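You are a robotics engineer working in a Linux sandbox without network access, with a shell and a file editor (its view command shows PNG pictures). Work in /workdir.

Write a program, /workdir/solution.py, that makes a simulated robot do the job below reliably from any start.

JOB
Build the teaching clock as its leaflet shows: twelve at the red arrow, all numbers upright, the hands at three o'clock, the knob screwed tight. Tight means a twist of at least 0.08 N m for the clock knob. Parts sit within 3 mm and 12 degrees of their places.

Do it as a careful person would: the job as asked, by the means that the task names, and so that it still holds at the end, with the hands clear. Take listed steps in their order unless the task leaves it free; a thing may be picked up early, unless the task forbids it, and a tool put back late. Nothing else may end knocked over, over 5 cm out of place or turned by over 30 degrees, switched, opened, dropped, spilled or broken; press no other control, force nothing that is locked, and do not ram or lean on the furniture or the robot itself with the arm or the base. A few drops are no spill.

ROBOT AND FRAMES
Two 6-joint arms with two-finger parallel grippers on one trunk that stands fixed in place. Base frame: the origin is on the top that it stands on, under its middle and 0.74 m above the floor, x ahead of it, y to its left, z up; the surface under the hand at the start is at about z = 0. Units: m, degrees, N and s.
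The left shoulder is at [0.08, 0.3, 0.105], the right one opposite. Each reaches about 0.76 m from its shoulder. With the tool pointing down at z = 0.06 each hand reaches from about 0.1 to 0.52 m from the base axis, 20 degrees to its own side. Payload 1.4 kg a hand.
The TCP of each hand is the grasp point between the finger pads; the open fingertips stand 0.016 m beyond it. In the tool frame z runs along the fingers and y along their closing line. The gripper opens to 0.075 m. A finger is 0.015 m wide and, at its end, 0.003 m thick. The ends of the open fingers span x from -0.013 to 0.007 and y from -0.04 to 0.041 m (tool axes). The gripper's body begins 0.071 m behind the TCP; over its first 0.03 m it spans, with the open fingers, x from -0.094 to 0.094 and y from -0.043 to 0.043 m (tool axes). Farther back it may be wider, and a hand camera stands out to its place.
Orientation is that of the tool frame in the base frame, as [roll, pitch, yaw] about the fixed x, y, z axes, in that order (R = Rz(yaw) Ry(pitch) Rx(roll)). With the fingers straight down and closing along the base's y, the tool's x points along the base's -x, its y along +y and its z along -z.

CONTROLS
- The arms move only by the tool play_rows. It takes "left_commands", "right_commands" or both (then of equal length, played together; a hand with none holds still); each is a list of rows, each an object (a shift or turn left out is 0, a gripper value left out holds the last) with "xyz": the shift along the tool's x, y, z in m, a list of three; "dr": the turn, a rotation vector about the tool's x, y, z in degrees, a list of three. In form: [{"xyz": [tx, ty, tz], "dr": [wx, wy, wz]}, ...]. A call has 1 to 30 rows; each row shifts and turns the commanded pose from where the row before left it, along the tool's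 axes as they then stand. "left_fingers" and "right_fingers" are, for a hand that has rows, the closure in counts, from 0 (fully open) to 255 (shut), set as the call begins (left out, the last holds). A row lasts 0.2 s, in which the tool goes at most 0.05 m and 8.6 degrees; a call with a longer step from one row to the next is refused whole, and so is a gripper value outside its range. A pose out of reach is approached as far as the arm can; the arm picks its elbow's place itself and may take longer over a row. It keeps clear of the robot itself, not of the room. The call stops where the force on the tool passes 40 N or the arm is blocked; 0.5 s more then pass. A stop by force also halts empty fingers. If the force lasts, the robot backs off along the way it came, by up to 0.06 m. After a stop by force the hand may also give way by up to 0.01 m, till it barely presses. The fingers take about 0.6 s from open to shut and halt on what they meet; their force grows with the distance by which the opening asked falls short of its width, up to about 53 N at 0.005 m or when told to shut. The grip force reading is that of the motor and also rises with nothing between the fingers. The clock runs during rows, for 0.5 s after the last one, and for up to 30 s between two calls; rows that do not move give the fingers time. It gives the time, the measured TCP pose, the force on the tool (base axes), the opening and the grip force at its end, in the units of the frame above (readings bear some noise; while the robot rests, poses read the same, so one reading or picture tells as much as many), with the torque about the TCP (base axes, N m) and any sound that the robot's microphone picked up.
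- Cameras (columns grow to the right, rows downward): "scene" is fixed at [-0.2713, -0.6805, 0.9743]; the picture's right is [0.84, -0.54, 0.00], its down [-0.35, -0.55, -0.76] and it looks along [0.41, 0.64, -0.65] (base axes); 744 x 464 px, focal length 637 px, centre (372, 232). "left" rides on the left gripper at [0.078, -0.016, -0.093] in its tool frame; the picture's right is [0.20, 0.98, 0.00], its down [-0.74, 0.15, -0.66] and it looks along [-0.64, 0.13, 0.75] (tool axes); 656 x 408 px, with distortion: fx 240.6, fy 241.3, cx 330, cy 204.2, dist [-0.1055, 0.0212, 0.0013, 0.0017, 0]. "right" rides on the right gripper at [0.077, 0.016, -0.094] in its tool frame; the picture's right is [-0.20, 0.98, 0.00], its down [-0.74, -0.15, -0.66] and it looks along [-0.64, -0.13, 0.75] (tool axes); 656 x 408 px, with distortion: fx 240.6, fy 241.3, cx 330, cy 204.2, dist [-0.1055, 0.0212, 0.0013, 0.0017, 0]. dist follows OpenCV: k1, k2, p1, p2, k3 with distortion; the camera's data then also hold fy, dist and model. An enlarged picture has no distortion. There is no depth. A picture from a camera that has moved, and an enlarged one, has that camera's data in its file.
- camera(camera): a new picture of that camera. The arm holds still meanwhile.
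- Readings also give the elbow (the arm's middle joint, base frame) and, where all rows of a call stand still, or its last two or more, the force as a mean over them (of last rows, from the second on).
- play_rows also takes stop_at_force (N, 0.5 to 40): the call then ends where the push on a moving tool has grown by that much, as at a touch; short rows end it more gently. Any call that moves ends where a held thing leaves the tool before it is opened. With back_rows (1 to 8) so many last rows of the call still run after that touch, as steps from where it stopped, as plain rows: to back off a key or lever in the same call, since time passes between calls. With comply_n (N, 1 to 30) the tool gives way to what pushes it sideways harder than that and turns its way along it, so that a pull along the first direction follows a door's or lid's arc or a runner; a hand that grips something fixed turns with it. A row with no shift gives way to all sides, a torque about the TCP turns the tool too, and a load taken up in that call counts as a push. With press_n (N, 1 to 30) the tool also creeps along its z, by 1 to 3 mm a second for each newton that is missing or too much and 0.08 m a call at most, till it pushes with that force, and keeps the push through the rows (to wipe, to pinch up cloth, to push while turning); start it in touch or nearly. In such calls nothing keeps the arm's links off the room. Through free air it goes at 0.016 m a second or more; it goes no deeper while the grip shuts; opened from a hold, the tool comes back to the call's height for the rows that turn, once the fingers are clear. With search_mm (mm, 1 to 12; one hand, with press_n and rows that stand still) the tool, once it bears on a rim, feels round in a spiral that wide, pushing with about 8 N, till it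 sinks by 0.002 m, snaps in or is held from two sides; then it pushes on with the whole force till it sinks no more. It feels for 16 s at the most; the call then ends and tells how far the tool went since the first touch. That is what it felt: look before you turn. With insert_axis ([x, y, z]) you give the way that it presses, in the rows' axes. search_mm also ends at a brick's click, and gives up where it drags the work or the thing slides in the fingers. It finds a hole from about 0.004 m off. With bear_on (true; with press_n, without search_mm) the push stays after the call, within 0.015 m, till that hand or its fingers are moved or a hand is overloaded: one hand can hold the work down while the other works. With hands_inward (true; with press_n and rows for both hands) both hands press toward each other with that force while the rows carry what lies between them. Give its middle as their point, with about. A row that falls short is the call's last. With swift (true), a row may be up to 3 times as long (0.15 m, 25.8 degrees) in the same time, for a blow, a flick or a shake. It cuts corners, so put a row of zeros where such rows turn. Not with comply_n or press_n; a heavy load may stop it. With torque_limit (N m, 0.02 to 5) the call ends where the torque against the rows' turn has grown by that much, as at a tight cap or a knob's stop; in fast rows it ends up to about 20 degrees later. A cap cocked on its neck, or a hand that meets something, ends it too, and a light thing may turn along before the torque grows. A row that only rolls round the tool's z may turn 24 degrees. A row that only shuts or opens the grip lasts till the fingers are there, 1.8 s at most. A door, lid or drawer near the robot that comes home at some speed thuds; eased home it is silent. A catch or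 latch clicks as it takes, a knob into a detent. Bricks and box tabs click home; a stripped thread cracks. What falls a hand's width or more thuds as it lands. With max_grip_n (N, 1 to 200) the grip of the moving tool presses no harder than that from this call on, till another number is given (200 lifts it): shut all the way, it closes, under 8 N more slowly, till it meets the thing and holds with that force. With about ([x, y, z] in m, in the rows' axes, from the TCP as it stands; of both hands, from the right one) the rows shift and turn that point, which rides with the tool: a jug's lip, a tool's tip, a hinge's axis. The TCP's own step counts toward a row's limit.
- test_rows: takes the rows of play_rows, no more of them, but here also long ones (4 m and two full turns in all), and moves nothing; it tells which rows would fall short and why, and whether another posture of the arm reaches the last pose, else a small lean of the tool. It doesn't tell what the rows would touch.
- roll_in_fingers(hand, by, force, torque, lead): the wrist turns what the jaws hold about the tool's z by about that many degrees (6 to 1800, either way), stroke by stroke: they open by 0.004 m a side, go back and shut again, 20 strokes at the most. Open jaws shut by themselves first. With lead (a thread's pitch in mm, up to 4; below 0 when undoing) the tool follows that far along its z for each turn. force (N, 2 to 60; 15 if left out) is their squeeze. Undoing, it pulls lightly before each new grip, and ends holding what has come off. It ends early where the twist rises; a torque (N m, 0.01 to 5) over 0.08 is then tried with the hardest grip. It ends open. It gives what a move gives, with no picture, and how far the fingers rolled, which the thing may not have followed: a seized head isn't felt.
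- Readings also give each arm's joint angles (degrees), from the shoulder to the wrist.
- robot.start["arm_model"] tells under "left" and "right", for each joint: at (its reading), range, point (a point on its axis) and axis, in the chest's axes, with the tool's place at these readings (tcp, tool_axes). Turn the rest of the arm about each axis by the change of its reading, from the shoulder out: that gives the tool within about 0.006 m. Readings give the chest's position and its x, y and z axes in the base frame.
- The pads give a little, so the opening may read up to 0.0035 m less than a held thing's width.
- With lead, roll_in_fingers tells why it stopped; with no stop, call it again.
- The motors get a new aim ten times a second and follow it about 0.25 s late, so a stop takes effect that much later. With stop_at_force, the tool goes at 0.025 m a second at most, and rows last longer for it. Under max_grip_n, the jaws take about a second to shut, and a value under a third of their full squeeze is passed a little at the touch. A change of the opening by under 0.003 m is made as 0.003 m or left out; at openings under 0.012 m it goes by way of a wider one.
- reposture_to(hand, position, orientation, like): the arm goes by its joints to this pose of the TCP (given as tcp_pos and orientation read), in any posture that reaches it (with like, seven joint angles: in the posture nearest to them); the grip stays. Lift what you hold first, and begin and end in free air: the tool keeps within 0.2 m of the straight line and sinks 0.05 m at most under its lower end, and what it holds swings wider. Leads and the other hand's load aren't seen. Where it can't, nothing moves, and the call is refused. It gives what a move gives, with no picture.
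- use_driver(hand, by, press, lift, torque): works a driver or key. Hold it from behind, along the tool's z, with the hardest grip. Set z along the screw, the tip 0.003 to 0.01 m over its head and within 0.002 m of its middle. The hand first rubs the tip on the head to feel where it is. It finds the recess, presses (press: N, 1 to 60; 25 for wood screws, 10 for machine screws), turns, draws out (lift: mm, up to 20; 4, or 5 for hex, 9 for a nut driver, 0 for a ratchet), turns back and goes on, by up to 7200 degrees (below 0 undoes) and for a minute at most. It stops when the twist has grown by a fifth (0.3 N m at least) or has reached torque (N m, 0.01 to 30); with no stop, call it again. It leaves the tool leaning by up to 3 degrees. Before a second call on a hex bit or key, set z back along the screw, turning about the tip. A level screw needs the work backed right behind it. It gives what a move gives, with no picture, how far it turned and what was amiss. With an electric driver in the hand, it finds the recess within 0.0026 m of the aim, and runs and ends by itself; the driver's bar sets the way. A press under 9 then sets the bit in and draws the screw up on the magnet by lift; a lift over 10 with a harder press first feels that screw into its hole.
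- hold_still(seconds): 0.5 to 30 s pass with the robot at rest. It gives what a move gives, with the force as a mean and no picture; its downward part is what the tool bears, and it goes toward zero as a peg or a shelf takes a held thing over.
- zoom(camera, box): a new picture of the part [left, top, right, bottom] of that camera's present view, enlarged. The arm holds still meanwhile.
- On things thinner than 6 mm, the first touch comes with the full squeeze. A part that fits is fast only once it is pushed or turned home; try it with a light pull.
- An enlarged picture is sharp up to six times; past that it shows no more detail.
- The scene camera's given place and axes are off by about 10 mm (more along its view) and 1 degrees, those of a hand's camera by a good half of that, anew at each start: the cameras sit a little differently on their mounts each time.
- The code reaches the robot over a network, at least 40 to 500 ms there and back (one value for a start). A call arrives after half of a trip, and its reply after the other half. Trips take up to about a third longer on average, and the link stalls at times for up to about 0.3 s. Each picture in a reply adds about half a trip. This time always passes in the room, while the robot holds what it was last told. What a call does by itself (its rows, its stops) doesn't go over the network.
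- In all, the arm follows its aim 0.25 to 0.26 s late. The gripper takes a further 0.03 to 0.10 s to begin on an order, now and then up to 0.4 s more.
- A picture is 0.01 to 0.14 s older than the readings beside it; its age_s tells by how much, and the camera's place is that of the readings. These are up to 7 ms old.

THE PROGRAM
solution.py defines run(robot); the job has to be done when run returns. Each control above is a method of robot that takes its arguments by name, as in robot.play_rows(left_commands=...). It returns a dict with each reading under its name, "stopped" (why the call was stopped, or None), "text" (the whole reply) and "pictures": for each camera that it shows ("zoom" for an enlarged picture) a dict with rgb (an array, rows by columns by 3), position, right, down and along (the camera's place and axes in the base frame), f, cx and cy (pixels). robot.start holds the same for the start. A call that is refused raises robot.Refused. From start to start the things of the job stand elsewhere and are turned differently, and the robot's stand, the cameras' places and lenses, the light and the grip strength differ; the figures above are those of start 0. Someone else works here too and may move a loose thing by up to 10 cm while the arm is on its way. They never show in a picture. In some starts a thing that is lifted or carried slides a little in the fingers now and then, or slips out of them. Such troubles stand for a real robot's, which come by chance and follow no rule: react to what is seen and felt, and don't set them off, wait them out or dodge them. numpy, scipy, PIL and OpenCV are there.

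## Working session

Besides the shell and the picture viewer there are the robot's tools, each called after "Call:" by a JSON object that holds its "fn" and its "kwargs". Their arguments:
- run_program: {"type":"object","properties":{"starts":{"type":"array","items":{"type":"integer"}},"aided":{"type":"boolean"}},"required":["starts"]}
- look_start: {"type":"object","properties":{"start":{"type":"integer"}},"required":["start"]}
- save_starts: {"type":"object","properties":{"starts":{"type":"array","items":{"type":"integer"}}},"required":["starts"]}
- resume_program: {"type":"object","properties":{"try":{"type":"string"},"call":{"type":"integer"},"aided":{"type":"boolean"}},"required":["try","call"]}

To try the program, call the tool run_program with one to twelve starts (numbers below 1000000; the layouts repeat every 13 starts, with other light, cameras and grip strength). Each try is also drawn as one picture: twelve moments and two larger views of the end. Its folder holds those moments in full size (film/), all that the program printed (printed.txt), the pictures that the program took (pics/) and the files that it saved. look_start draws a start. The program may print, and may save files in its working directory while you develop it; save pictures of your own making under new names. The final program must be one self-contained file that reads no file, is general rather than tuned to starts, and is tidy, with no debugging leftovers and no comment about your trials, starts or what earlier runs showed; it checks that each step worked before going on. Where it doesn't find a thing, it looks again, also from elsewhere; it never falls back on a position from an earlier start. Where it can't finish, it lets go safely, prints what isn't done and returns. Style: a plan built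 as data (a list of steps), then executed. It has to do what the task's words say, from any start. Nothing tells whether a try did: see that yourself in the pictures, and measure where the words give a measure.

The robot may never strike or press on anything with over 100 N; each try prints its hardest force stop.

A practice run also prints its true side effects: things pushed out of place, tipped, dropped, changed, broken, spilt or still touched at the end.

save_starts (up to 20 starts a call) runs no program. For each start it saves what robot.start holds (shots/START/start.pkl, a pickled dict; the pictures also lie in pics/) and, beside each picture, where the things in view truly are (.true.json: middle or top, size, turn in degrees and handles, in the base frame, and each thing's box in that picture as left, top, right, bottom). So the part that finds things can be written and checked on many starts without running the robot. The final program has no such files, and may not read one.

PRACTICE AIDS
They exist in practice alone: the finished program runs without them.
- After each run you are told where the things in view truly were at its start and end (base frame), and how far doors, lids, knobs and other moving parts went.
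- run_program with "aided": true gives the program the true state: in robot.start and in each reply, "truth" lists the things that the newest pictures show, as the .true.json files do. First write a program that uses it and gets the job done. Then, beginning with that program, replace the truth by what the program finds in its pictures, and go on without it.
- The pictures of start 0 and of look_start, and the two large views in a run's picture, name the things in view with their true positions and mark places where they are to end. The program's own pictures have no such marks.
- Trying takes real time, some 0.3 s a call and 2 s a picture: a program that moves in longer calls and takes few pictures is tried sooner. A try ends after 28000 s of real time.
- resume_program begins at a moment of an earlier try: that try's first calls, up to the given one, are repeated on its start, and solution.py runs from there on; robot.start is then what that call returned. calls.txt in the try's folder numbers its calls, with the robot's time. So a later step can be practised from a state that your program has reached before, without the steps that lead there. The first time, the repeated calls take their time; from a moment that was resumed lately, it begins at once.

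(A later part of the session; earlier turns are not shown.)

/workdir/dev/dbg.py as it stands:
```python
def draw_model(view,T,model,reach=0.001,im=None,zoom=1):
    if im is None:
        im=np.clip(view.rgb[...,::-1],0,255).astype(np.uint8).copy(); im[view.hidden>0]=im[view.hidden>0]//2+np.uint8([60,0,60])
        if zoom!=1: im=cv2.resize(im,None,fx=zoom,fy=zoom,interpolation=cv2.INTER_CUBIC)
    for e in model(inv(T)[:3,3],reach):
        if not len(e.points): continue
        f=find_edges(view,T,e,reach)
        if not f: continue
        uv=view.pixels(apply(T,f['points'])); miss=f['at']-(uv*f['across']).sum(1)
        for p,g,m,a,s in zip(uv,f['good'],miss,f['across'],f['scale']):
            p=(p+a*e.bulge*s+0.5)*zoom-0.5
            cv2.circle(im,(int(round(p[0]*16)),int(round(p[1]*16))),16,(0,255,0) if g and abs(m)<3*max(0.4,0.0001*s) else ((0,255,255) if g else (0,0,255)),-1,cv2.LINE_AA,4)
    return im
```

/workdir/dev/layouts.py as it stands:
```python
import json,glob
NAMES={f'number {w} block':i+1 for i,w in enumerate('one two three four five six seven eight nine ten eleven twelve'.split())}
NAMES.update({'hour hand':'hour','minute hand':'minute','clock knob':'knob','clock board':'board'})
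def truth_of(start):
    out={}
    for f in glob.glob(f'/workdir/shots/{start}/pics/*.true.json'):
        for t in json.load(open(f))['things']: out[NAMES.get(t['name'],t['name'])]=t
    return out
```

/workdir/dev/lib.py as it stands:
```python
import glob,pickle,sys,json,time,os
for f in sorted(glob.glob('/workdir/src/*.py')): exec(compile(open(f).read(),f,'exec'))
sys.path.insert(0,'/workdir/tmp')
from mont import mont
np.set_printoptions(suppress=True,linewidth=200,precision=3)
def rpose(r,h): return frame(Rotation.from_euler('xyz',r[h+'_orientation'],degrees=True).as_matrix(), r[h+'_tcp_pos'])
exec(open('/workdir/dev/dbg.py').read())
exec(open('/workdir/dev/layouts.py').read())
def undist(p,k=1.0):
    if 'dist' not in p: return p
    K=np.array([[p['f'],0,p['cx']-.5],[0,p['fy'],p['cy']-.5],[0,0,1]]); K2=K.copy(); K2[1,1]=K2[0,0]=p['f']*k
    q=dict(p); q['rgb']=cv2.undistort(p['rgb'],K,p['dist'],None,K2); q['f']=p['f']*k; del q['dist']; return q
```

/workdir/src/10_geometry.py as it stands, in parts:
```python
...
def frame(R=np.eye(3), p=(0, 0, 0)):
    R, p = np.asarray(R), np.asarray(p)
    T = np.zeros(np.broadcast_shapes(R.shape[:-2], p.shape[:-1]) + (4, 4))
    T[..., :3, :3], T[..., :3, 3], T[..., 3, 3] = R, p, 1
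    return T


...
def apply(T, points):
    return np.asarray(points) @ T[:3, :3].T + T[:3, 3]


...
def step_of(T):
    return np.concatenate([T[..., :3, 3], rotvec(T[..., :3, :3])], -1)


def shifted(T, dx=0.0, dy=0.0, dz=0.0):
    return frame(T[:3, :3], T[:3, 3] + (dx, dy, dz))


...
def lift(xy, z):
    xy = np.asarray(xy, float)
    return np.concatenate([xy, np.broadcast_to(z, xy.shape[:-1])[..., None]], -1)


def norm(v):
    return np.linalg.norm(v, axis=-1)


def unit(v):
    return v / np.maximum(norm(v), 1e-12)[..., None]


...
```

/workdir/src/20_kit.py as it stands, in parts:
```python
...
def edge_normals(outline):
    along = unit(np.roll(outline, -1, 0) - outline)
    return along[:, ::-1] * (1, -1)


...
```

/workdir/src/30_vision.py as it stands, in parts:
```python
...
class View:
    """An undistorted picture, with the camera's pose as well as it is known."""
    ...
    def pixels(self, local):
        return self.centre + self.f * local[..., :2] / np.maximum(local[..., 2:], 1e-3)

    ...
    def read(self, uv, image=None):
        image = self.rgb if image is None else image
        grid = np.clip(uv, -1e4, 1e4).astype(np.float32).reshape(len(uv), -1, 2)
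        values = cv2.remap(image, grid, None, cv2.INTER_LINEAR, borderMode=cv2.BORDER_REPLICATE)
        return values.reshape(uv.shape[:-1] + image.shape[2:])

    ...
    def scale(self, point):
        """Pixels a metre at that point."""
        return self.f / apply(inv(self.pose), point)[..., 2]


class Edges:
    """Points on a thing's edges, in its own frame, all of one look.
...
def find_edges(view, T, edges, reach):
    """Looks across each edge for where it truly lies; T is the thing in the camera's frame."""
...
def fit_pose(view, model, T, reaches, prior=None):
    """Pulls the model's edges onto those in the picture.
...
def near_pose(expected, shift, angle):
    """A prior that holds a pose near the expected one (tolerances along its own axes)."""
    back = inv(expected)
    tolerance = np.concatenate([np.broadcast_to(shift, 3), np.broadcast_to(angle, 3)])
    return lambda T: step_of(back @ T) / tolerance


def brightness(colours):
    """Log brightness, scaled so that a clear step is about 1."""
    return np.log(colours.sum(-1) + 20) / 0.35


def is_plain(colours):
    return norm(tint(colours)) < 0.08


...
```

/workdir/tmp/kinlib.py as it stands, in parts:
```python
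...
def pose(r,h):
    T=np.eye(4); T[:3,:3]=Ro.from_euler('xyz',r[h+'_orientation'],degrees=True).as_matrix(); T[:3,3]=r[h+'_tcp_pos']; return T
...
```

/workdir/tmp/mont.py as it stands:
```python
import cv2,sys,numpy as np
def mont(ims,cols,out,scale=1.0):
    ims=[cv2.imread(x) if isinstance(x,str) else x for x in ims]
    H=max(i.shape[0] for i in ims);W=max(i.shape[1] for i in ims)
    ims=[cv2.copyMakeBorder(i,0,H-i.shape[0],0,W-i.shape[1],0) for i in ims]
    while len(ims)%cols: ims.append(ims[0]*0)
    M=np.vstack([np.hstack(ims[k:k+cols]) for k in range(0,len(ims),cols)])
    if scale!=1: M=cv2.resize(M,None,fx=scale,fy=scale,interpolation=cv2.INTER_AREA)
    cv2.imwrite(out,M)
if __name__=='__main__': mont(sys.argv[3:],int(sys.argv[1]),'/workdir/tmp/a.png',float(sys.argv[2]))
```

View /workdir/tmp/a.png

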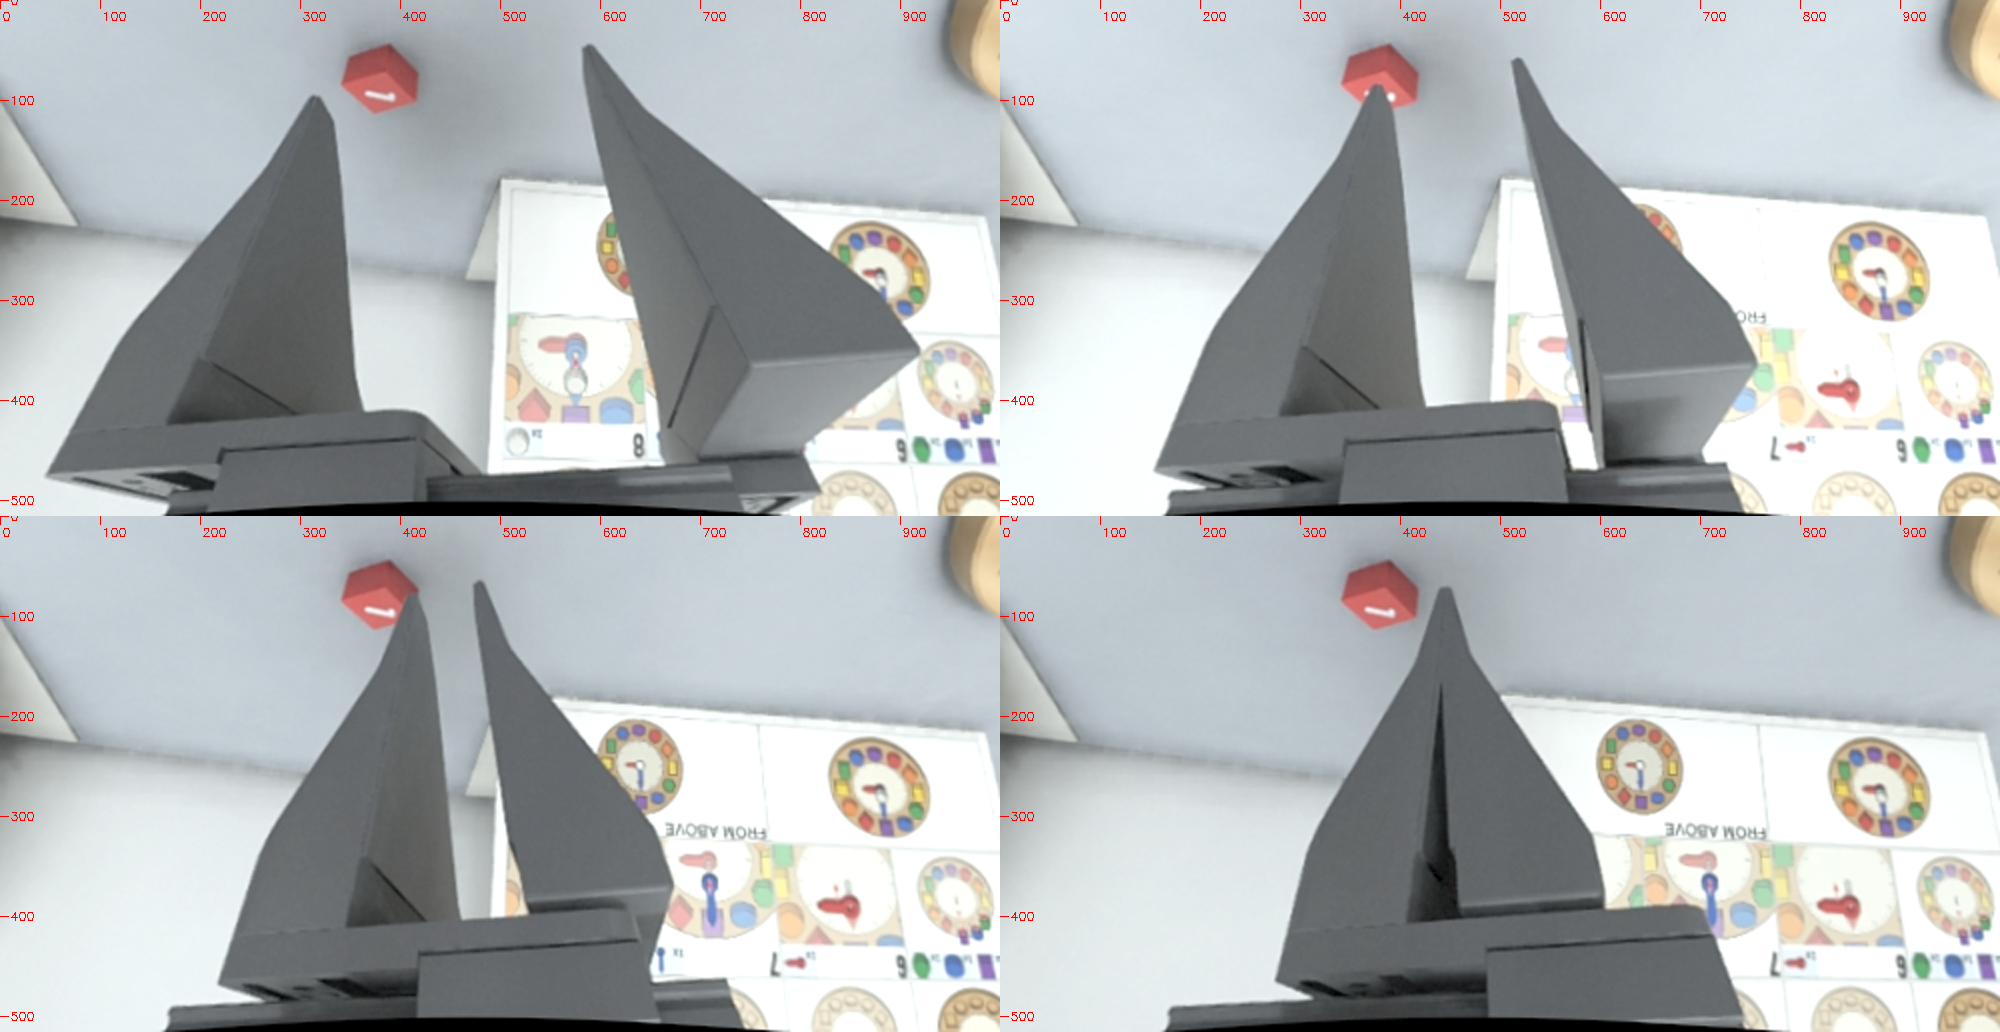

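```bash
cd /workdir; cat > tmp/t.py <<'E'
exec(open('/workdir/dev/lib.py').read())
L=pickle.load(open('/workdir/runs/007_start0/log.pkl','rb'))
V=View(undist(L[63][4]['pictures']['right'],0.9))
X=inv(rpose(L[64][3],'right'))@V.given
W=[0.075,0.03735,0.0162,0]
pts={'L tip':[(315,96),(377,85),(412,76),(441,71)],'R tip':[(589,45),(517,58),(478,64),(448,71)],'L far tip':[(334,121),(393,110),(427,102)],
'L knee':[(270,170),(338,157),(380,150),(413,145)],'R knee':[(645,110),(558,124),(510,133),(472,140)],'L shoulder':[(128,332),(215,325),(265,322),(312,318)],
'R shoulder':[(888,304),(730,304),(640,304),(580,306)],'R base outer':[(920,350),(757,364),(671,371),(603,378)],'R base inner':[(750,365),(603,378),(527,385),(460,390)],
'L notch':[(203,358),(307,346),(367,340),(420,335)],'R base far':[(664,460),(572,467)],'L plate':[(47,474),(154,470),(218,466),(276,463)]}
for n,d in pts.items():
    s=-1 if n[0]=='L' else 1
    def res(p): return np.concatenate([V.pixels(apply(inv(X),p+[0,s*w/2,0]))-((np.array(uv)+.5)/2-.5+(100,150)) for w,uv in zip(W,d)])
    r=least_squares(res,np.array([0,0,0.0])); print(n,r.x*1000,r.fun.round(1))

def tips(view,X):
    grey=cv2.GaussianBlur(view.rgb.max(2),(0,0),0.7)
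    out=[]
    for s in (-1,1):
        tip,root=view.pixels(apply(inv(X),np.array([(0.002,s*0.0385,0.016),(0.008,s*0.045,-0.04)])))
        up=unit(tip-root); k=view.scale(apply(view.pose@inv(X),(0,0,0)))
        seed=tuple(np.round(root).astype(int)[::-1]); dark=np.median(grey[seed[0]-3:seed[0]+4,seed[1]-3:seed[1]+4])
        yy,xx=np.mgrid[:grey.shape[0],:grey.shape[1]]; rel=np.stack([xx,yy],-1)-tip
        light=np.median(grey[norm(rel)<0.012*k])
        lab,_=ndimage.label(grey<(dark+light)/2)
        m=(lab==lab[seed])&(norm(rel)<0.02*k)&(lab>0)
        if not m.any(): return None
        p=rel[m]; h=p@up; top=p[h>h.max()-0.0015*k]
        c=top.mean(0); out.append(tip+c+up*(h.max()+0.5-c@up))
    return np.array(out)
ims=[]
for s in (0,1,2,3,4,5,6,7,8,22,10,11,12,13,15,17,20):
    S=pickle.load(open(f'shots/{s}/start.pkl','rb'))
    for h in SIDES:
        v=View(undist(S['pictures'][h])); X=inv(rpose(S,h))@v.given
        t=tips(v,X)
        if t is None: print(s,h,None); continue
        def res(p): return np.concatenate([v.pixels(apply(inv(X),p+[0,sg*0.0385,0]))-uv for sg,uv in zip((-1,1),t)])
        r=least_squares(res,np.array([0,0,0.0])); print(s,h,r.x*1000,abs(r.fun).max().round(1),round(v.f),step_of(X)[:3]*1000)
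        im=np.clip(v.rgb[...,::-1],0,255).astype(np.uint8).copy()
        for p in t: cv2.circle(im,tuple(np.round(p).astype(int)),1,(0,0,255),-1)
        ims.append(im[120:240,220:440])
mont(ims,7,'tmp/a.png')
E
python tmp/t.py
```

```text
L tip [ 9.193 -3.564  3.151] [-0.2 -1.  -0.1 -0.7  0.4  0.8 -0.   0.9]
R tip [11.046 -1.05   1.442] [ 0.1  0.4 -0.  -0.  -0.2  0.3  0.1 -0.7]
L far tip [-1.297 -2.081  3.325] [-0.2 -1.  -0.  -0.2  0.2  1.1]
L knee [  6.677 -10.374 -21.374] [-0.5 -1.3  0.6  0.   0.2  0.5 -0.3  0.7]
R knee [ 10.101   4.995 -24.827] [ 0.5  1.1 -0.5  0.6 -0.5 -0.4  0.5 -1.3]
L shoulder [  5.518 -26.776 -59.624] [-0.4  1.   0.4  0.3  1.5 -0.7 -1.4 -0.6]
R shoulder [ 16.128  19.966 -68.069] [-0.1 -7.4 -1.6 -0.3  1.3  3.3  0.4  5. ]
R base outer [ 10.92   21.877 -73.713] [ 0.6  1.5 -0.7  0.2 -1.1 -0.3  1.2 -1.6]
R base inner [ 10.341   2.64  -73.914] [ 0.9  1.5 -0.8  0.2 -2.3 -0.6  2.2 -1.2]
L notch [  9.63   -4.734 -66.316] [-0.4 -1.4 -0.   0.1  1.1  0.4 -0.7  0.8]
R base far [-42.228  -3.178 -74.26 ] [ 0.   0.8 -0.  -0.8]
L plate [  7.503 -25.353 -80.78 ] [-0.7  0.2  0.7 -0.4  1.5  0.  -1.4  0.3]
0 left [-32.138  16.639  53.822] 7.1 241 [ 77.343 -16.088 -92.751]
0 right [ 7.689 -2.817  5.513] 2.1 241 [ 78.175  15.394 -93.795]
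1 left [ 1.933  1.046 16.177] 0.7 241 [ 77.594 -15.891 -92.708]
1 right [-5.236  0.601 28.571] 0.2 241 [ 76.591  16.293 -93.51 ]
2 left [-2.136 -3.07  30.906] 0.9 241 [ 77.243 -15.626 -92.679]
2 right [ 9.075  7.596 17.249] 23.6 241 [ 76.776  15.294 -93.78 ]
3 left [ 0.921 15.018 34.162] 12.0 241 [ 77.321 -16.388 -92.822]
3 right [-4.367 -1.11  20.267] 0.7 241 [ 78.431  16.689 -93.945]
4 left [18.586  7.988 13.321] 6.9 241 [ 77.789 -16.088 -92.609]
4 right None
5 left [ 2.57  -2.319 26.688] 0.9 241 [ 77.189 -16.189 -92.509]
5 right [-0.79   5.278 19.169] 0.2 241 [ 78.559  16.99  -93.77 ]
6 left [ 2.175 -2.22  19.772] 1.3 241 [ 77.152 -16.09  -92.776]
6 right [10.489 -0.408  9.898] 0.2 241 [ 77.689  15.191 -93.512]
7 left [ 0.938 -1.261 16.   ] 2.2 241 [ 77.377 -16.128 -92.634]
7 right [-25.309   7.433  52.717] 5.9 241 [ 78.468  16.753 -94.079]
8 left [-2.132  3.268 24.893] 0.1 241 [ 78.104 -15.825 -92.646]
8 right [ 0.05  -2.065 17.732] 0.6 241 [ 76.361  16.725 -93.509]
22 left [ 0.037  3.443 16.4  ] 1.1 241 [ 77.542 -16.188 -92.951]
22 right [-6.965 -6.631 52.291] 16.1 241 [ 77.514  17.199 -93.812]
10 left [ 4.539 -3.362 12.335] 1.0 241 [ 77.578 -16.228 -92.832]
10 right [ 3.649 -2.948 18.404] 4.1 241 [ 77.488  17.159 -93.971]
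11 left [ 7.762 -4.867 12.002] 0.3 241 [ 77.681 -16.087 -92.789]
11 right [ 0.448  0.427 26.234] 0.2 241 [ 76.964  16.691 -93.68 ]
12 left [-34.647  -4.599  60.669] 11.4 241 [ 77.566 -16.488 -92.779]
12 right [ 3.447 -2.351 17.172] 0.5 241 [ 77.093  16.93  -93.936]
13 left [-28.379  16.098  48.158] 6.9 241 [ 77.143 -16.188 -92.749]
13 right None
15 left [1.913 1.881 9.436] 0.4 241 [ 77.904 -15.925 -92.745]
15 right [19.389  4.29  11.067] 11.8 241 [ 76.575  15.694 -93.879]
17 left [12.486 -4.546 15.278] 1.7 241 [ 77.29 -15.89 -92.91]
17 right [-1.211  1.094 16.075] 0.6 241 [ 77.426  15.128 -93.674]
20 left [-8.847  2.838 25.861] 1.6 241 [ 77.313 -16.189 -92.441]
20 right None
```

```bash
cd /workdir; cat > src/32_fingers.py <<'E'


# ---------------------------------------------------------------------------
# Silhouettes, and the fingers in a hand's own picture
# ---------------------------------------------------------------------------

FULL_OPENING, FINGER_END = 0.075, 0.016
FINGER_SECTIONS = [  # z, x from, x to, inner y, outer y
    (0.016, -0.0085, 0.0032, 0.0, 0.0026),
    (-0.010, -0.0215, 0.0032, 0.0, 0.0077),
    (-0.050, -0.0430, 0.0032, 0.002, 0.0240),
    (-0.072, -0.0490, 0.0040, 0.002, 0.0245),
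]


def finger_pieces(opening):
    """Convex pieces of both fingers in the tool's frame, from the tips up."""
    rings = [np.array([(near, inner, z), (near, outer, z), (far, inner + 0.002, z), (far, inner, z)])
             for z, far, near, inner, outer in FINGER_SECTIONS]
    return [(np.vstack(pair) + (0, opening / 2, 0)) * (1, side, 1)
            for pair in zip(rings, rings[1:]) for side in (1, -1)]


def prism(outline, bottom, top):
    return np.vstack([lift(outline, bottom), lift(outline, top)])


def silhouette(pieces, eye, spacing, inset=0.0, drawn=None):
    """Points on the outline of a body of convex pieces as seen from eye, with their directions."""
    ahead = unit(np.vstack(pieces).mean(0) - eye)
    right = unit(np.cross(ahead, (0.3, 0.9, 0.1)))
    axes = np.stack([right, np.cross(ahead, right)], 1)

    def seen(points):
        return (points - eye) @ axes / np.maximum((points - eye) @ ahead, 1e-3)[:, None]

    rims = [p[cv2.convexHull(np.float32(1e3 * seen(p)), returnPoints=False)[:, 0]] for p in pieces]
    found = []
    for rim in rims[:drawn]:
        sides = np.roll(rim, -1, 0) - rim
        length = norm(sides)
        total = np.concatenate([[0], np.cumsum(length)])
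        at = np.arange(spacing / 2, total[-1], spacing)
        side = np.searchsorted(total, at) - 1
        run = at - total[side]
        along = unit(sides)[side]
        points = rim[side] + along * run[:, None]
        keep = (length[side] < 6 * inset) | ((run > inset) & (run < length[side] - inset))
        for other in rims:
            if other is not rim:
                corners = seen(other)
                beyond = ((seen(points)[:, None] - corners) * edge_normals(corners)).sum(2).max(1)
                keep &= beyond > inset / norm(points - eye)
        outward = unit(np.cross(along, points - eye))
        found.append(np.stack([points, outward, along])[:, keep])
    return np.concatenate(found, 1)


def finger_model(opening):
    pieces = finger_pieces(opening)

    def model(eye, reach):
        points, outward, along = silhouette(pieces, eye, 0.001, 0.0001, drawn=4)
        bands = [(points[:, 2] > 0.015, 3.0), ((points[:, 2] <= 0.015) & (points[:, 2] > -0.008), 1.0),
                 ((points[:, 2] < -0.014) & (points[:, 2] > -0.035), 0.15)]
        return [Edges(points[band], outward[band], along[band], lambda c: -brightness(c),
                      lambda a, b: is_plain(a), weight) for band, weight in bands]
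    return model


def find_fingers(view, expected, opening):
    """The tool's pose in the frame of its camera, from the outline of the fingers."""
    model = finger_model(opening)
    points, outward, _ = silhouette(finger_pieces(opening), inv(expected)[:3, 3], 0.002, 0.0001, drawn=4)
    keep = points[:, 2] > -0.035
    inside, outside = (apply(expected, points[keep] + k * outward[keep]) for k in (-0.001, 0.0012))
    light = cv2.GaussianBlur(brightness(view.rgb), (0, 0), 0.0005 * view.f / expected[2, 3])
    across, deep = np.arange(-0.016, 0.0161, 0.001), np.arange(-0.028, 0.0281, 0.002)
    shifts = np.stack(np.meshgrid(across, across, deep), -1).reshape(-1, 1, 3)
    step = view.read(view.pixels(outside + shifts), light) - view.read(view.pixels(inside + shifts), light)
    start = shifted(expected, *shifts[np.clip(step, -0.5, 1).sum(1).argmax(), 0])
    return fit_pose(view, model, start, [0.002, 0.001, 0.0006], near_pose(start, 0.005, 0.6 * RAD))
E
cat > tmp/t.py <<'E'
exec(open('/workdir/dev/lib.py').read())
ims=[]; out=[]
for s in (0,1,2,3,4,5,6,7,8,22,10,11,12,13,15,17,20):
    S=pickle.load(open(f'shots/{s}/start.pkl','rb'))
    for h in SIDES:
        v=View(undist(S['pictures'][h])); X=inv(rpose(S,h))@v.given
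        v.rgb/=np.median(v.rgb[230:300,150:500].reshape(-1,3),0); v.rgb*=60
        t=time.time(); f=find_fingers(v,inv(X),0.075)
        if f is None: print(s,h,None); continue
        e=step_of(X@f.pose)*[1000,1000,1000,57.3,57.3,57.3]; out.append(e)
        print(s,h,e.round(1),round(f.support,2),round(f.scatter*1000,2),round(time.time()-t,2))
        im=draw_model(v,f.pose,finger_model(0.075),zoom=2)
        ims.append(im[260:500,440:880])
print(np.mean(out,0),np.std(out,0))
L=pickle.load(open('/workdir/runs/007_start0/log.pkl','rb'))
ims=ims[:12]
for i,w in [(k,0.075) for k in (1,2,4,5,19,25,34,56,57,64)]+[(66,0.03735),(68,0.0162)]:
    h=L[i][1]; v=View(L[i][4]['pictures']['zoom']); X=inv(rpose(L[i][3],h))@v.given
    f=find_fingers(v,inv(X),w); print(i,h,(step_of(X@f.pose)*[1000,1000,1000,57.3,57.3,57.3]).round(1),round(f.support,2))
    if i in (1,19,64,66): ims.append(cv2.resize(draw_model(v,f.pose,finger_model(w))[54:],(440,240)))
mont(ims,4,'tmp/a.png')
E
python tmp/t.py
```

```text
0 left [-3.  -0.7  2.1  0.4  0.4 -0.1] 0.87 0.2 0.48
0 right [  5.8  -2.9 -12.3   0.4   0.7  -0.6] 0.87 0.2 0.42
1 left [ 0.4  1.  -1.9 -0.3  0.2 -0.2] 0.83 0.19 0.29
1 right [-6.5  0.5 10.1 -0.2  0.1  0.3] 0.89 0.21 0.29
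2 left [-4.3 -2.7 12.7  0.1  0.3 -0. ] 0.58 0.24 0.28
2 right [ 5.1  0.3 -6.5  0.2 -0.  -0. ] 0.82 0.18 0.29
3 left [-0.7 10.3  3.3  0.   0.1 -0.2] 0.89 0.14 0.29
3 right [-5.6 -1.   1.8 -0.1  0.2 -0. ] 0.88 0.21 0.33
4 left [ 17.5   8.7 -11.4   0.7   0.   -0.3] 0.56 0.12 0.28
4 right None
5 left [ 1.  -2.1  8.4  0.2  0.4  0. ] 0.83 0.19 0.28
5 right [-1.9  4.9  0.9 -0.6  0.2  0.3] 0.84 0.18 0.29
6 left [ 2.8 -0.9 -3.2  1.3  0.2 -0.8] 0.11 0.11 0.28
6 right [ 8.9 -0.6 -7.9 -0.2  0.   0.2] 0.83 0.14 0.3
7 left [-0.2 -0.9 -1.9  0.1  0.2  0.5] 0.78 0.16 0.33
7 right [-2.1  1.   4.   0.1  0.2 -0.4] 0.88 0.24 0.28
8 left [-3.4  3.5  6.6  0.3  0.4 -0.3] 0.88 0.21 0.28
8 right [-1.2 -2.2 -0.5 -0.2  0.1  0.4] 0.87 0.2 0.29
22 left [-1.4  3.5 -2.1 -0.   0.2  0.2] 0.85 0.19 0.29
22 right [-5.6  3.5 11.2 -1.   0.1  1.7] 0.24 0.14 0.29
10 left [ 2.7 -3.2 -5.3 -0.2  0.4  0.1] 0.83 0.17 0.28
10 right [ 1.7 -2.5 -2.  -0.1  0.3  0.1] 0.62 0.2 0.33
11 left [ 6.1 -4.7 -6.   0.2  0.3  0. ] 0.79 0.15 0.3
11 right [-1.3  0.2  8.  -0.2  0.7  0.3] 0.89 0.21 0.28
12 left [ 5.3  4.8 -4.9  0.9  0.1 -0.1] 0.88 0.19 0.28
12 right [ 2.  -2.7 -1.1 -0.6  0.2 -0. ] 0.88 0.18 0.3
13 left [ 1.7 -2.9 -5.  -0.1  0.5 -0. ] 0.83 0.18 0.28
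13 right [14.5  8.9 -3.  -0.4  0.7 -0.1] 0.71 0.16 0.29
15 left [ 0.4  2.1 -8.4  0.5  0.2 -0.6] 0.84 0.18 0.44
15 right [ 7.7  0.2 -2.1  0.1  0.2  0.7] 0.83 0.18 0.3
17 left [14.7 -2.5 -7.9  1.2 -0.1  0.2] 0.59 0.21 0.28
17 right None
20 left [-9.6  3.1  6.8  0.5  0.6  0. ] 0.83 0.26 0.28
20 right [-4.   0.6  0.9  0.6  0.7 -0.4] 0.85 0.2 0.28
[ 1.485  0.775 -0.518  0.108  0.28   0.029] [6.166 3.667 6.409 0.486 0.226 0.428]
1 left [-3.1 -0.5  2.   0.4  0.6 -0.2] 0.78
2 left [-3.  -0.7  1.9  0.2  0.6 -0.2] 0.74
4 left [-3.2 -0.5  2.3  0.1  0.5 -0.1] 0.58
5 left [-3.1 -1.   2.2  0.3  0.4 -0.1] 0.82
19 left [-2.9 -0.9  2.2  0.4  0.9 -0. ] 0.89
25 left [-2.4 -0.8  2.1  0.3  1.  -0.1] 0.89
34 left [-2.5 -0.9  2.3  0.2  0.7 -0.1] 0.89
56 right [  5.4  -2.3 -12.5   0.4   0.7  -0.5] 0.81
57 right [ 5.  -2.1 -9.5 -0.2  0.6  0.3] 0.63
64 right [ 4.9 -2.  -8.8 -0.3  1.1  0.6] 0.62
66 right [  5.4  -2.7 -11.5   0.3   1.3  -0.7] 0.82
68 right [  5.2  -2.7 -11.2   0.3   1.2  -0.6] 0.77
```

View /workdir/tmp/a.png

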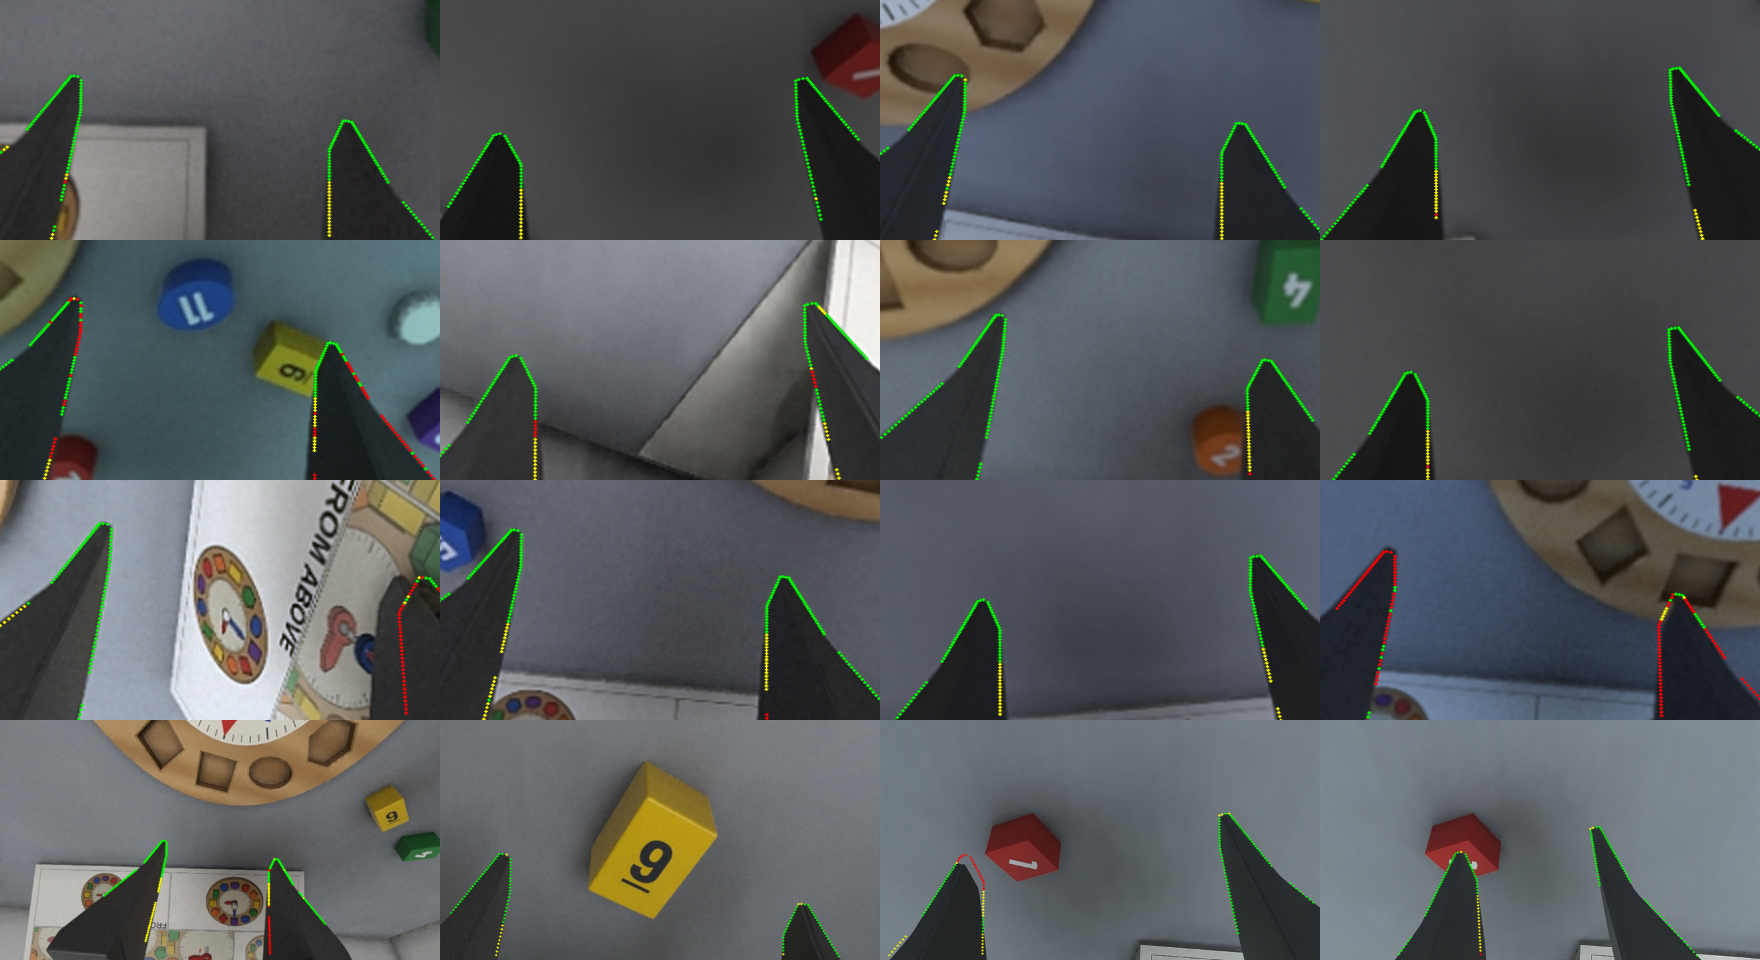

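```bash
cd /workdir; python - <<'E'
import re
s=open('src/32_fingers.py').read()
s=s.replace('''FINGER_SECTIONS = [  # z, x from, x to, inner y, outer y
    (0.016, -0.0085, 0.0032, 0.0, 0.0026),
    (-0.010, -0.0215, 0.0032, 0.0, 0.0077),
    (-0.050, -0.0430, 0.0032, 0.002, 0.0240),
    (-0.072, -0.0490, 0.0040, 0.002, 0.0245),
]''','''FINGER_SECTIONS = [  # z, far x, near x, inner y, outer y
    (0.016, -0.0085, 0.0032, 0.0, 0.0026),
    (-0.010, -0.0215, 0.0032, 0.0, 0.0077),
    (-0.050, -0.0430, 0.0032, 0.002, 0.0240),
    (-0.072, -0.0490, 0.0040, 0.002, 0.0245),
]''').replace("(far, inner + 0.002, z), (far, inner, z)","(far, 0.002, z), (far, 0.0, z)").replace('''lambda c: -brightness(c),
                      lambda a, b: is_plain(a), weight)''','''lambda c: -brightness(c), weight=weight)
               ''').replace("weight=weight)\n                for","weight=weight)\n                for")
open('src/32_fingers.py','w').write(s)
E
grep -n -A2 "return \[Edges" src/32_fingers.py
cat > tmp/t.py <<'E'
exec(open('/workdir/dev/lib.py').read())
D=[]
for s in (0,1,2,3,5,7,8,10,11,12,13,15,20):
    S=pickle.load(open(f'shots/{s}/start.pkl','rb'))
    for h in SIDES:
        v=View(undist(S['pictures'][h])); X=inv(rpose(S,h))@v.given; D.append((v,inv(X),0.075))
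L=pickle.load(open('/workdir/runs/007_start0/log.pkl','rb'))
for i,w in [(k,0.075) for k in (1,2,5,19,25,34,56,57,64)]+[(66,0.03735),(68,0.0162)]:
    h=L[i][1]; v=View(L[i][4]['pictures']['zoom']); X=inv(rpose(L[i][3],h))@v.given; D.append((v,inv(X),w))
P=[find_fingers(*d).pose for d in D]
base=np.array(FINGER_SECTIONS); idx=[(0,1),(0,4),(1,1),(1,2),(1,4),(2,1),(2,2),(2,4)]
def score(S,show=False):
    global FINGER_SECTIONS; FINGER_SECTIONS=S; c=0; sup=[]
    for k,(v,E,w) in enumerate(D):
        f=fit_pose(v,finger_model(w),P[k],[0.0012],near_pose(frame(E[:3,:3],P[k][:3,3]),0.005,0.6*RAD))
        if show: P[k]=f.pose
        pts,o,a=silhouette(finger_pieces(w),inv(f.pose)[:3,3],0.001,0.0001,drawn=4); m=pts[:,2]>-0.04
        e=find_edges(v,f.pose,Edges(pts[m],o[m],a[m],lambda c:-brightness(c)),0.0015)
        miss=(e['at']-(v.pixels(apply(f.pose,e['points']))*e['across']).sum(1))/e['scale']
        c+=np.minimum((miss[e['good']]/0.0006)**2,1).mean(); sup.append(f.support)
    if show: print(np.round(sup,2))
    return c/len(D)
best=score(base,True); print(best)
for st in (0.002,0.001,0.0005,0.0003):
    for ij in idx:
        for sg in (1,-1):
            while True:
                b=base.copy(); b[ij]+=sg*st*(0.4 if ij[1]==4 else 1); c=score(b)
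                if c<best-1e-4: best,base=c,b
                else: break
    score(base,True); print(st,best,base*1000)
e=np.array([step_of(inv(d[1])@p) for d,p in zip(D,P)])*[1000,1000,1000,57,57,57]; print(e[:26].mean(0),e[:26].std(0)); print(e[26:])
E
time python tmp/t.py
```

```text
66:        return [Edges(points[band], outward[band], along[band], lambda c: -brightness(c), weight=weight)
67-                for band, weight in bands]
68-    return model
[0.88 0.88 0.85 0.91 0.89 0.81 0.88 0.9  0.86 0.84 0.85 0.89 0.9  0.9  0.82 0.63 0.79 0.91 0.89 0.9  0.83 0.76 0.86 0.84 0.9  0.7  0.81 0.8  0.83 0.91 0.9  0.9  0.83 0.65 0.81 0.86 0.76]
0.2876409805254103
[0.94 0.94 0.94 0.99 0.97 0.87 0.94 0.99 0.98 0.98 0.97 0.97 0.99 0.95 0.95 0.71 0.94 0.99 0.98 0.95 0.94 0.92 0.91 0.89 0.96 0.96 0.88 0.87 0.93 0.88 0.87 0.85 0.9  0.78 0.87 0.86 0.89]
0.002 0.1873786012913489 [[ 16.  -10.5   3.2   0.    2.6]
 [-10.  -27.5   3.2   0.    7.7]
 [-50.  -39.    3.2   2.   24.8]
 [-72.  -49.    4.    2.   24.5]]
[0.95 0.98 0.97 0.99 0.98 0.89 0.97 0.99 0.98 0.98 0.99 0.98 0.99 0.98 0.98 0.77 0.95 0.99 0.98 0.98 0.95 0.92 0.96 0.91 0.98 0.98 0.96 0.92 0.98 0.98 1.   0.94 0.96 0.79 0.98 0.96 0.86]
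0.001 0.14609923040240674 [[ 16.   -8.5   3.2   0.    3. ]
 [-10.  -28.5   3.2   0.    7.7]
 [-50.  -37.    3.2   2.   24.8]
 [-72.  -49.    4.    2.   24.5]]
[0.96 0.98 0.98 0.99 0.98 0.87 0.97 0.99 0.98 0.98 0.99 0.98 0.99 0.99 0.98 0.75 0.95 0.99 0.98 0.99 0.95 0.89 0.96 0.92 0.98 0.98 0.95 0.92 0.98 0.98 0.98 0.94 0.96 0.81 0.96 0.98 0.91]
0.0005 0.14248589824617722 [[ 16.   -8.    3.2   0.    2.8]
 [-10.  -28.5   3.2   0.    7.7]
 [-50.  -37.    3.2   2.   24.6]
 [-72.  -49.    4.    2.   24.5]]
[0.95 0.98 0.98 0.99 0.98 0.88 0.97 0.99 0.98 0.98 0.98 0.98 0.98 0.98 0.98 0.74 0.95 0.99 0.98 0.98 0.95 0.91 0.96 0.92 0.98 0.98 0.95 0.92 0.98 1.   1.   0.96 0.96 0.79 1.   0.98 0.89]
0.0003 0.14093429804095042 [[ 16.    -8.3    3.2    0.     2.8 ]
 [-10.   -28.5    3.2    0.     7.7 ]
 [-50.   -36.7    3.2    2.    24.72]
 [-72.   -49.     4.     2.    24.5 ]]
[ 0.361  0.504  0.094  0.041  0.505 -0.018] [4.966 3.593 5.988 0.401 0.21  0.346]
[[ -3.12   -0.458   1.896   0.549   0.748   0.003]
 [ -3.004  -0.606   1.824   0.352   0.756  -0.065]
 [ -3.192  -0.983   2.182   0.448   0.631   0.043]
 [ -3.01   -0.873   2.197   0.377   0.592  -0.135]
 [ -2.471  -0.845   2.106   0.255   0.715  -0.144]
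 [ -2.602  -0.853   2.286   0.297   0.59   -0.107]
 [  5.4    -2.484 -12.501   0.115   0.947  -0.977]
 [  5.835  -2.577 -12.322   0.019   0.972  -1.066]
 [  5.835  -2.547 -12.385   0.171   1.002  -0.982]
 [  5.268  -2.679 -11.655   0.154   1.302  -0.985]
 [  5.008  -2.712 -11.165   0.264   1.208  -0.784]]
real	0m43.099s
user	0m41.946s
sys	0m2.012s
```

```bash
cd /workdir; python - <<'E'
s=open('src/32_fingers.py').read()
s=s.replace('''    (0.016, -0.0085, 0.0032, 0.0, 0.0026),
    (-0.010, -0.0215, 0.0032, 0.0, 0.0077),
    (-0.050, -0.0430, 0.0032, 0.002, 0.0240),
    (-0.072, -0.0490, 0.0040, 0.002, 0.0245),''','''    (0.016, -0.0083, 0.0032, 0.0, 0.0028),
    (-0.010, -0.0285, 0.0035, 0.0, 0.0077),
    (-0.050, -0.0380, 0.0040, 0.002, 0.0247),
    (-0.072, -0.0490, 0.0040, 0.002, 0.0247),''')
open('src/32_fingers.py','w').write(s)
E
cat > tmp/t.py <<'E'
exec(open('/workdir/dev/lib.py').read())
ims=[]
for s in (1,2,3,4,5,6,7,8,22,10,11,12):
    S=pickle.load(open(f'shots/{s}/start.pkl','rb')); im=S['pictures']['scene']['rgb'][...,::-1].copy(); cv2.putText(im,str(s),(5,30),0,1,(0,0,255),2); ims.append(im)
mont(ims,3,'tmp/a.png',0.85)
E
python tmp/t.py
```

```text
(no output)
```

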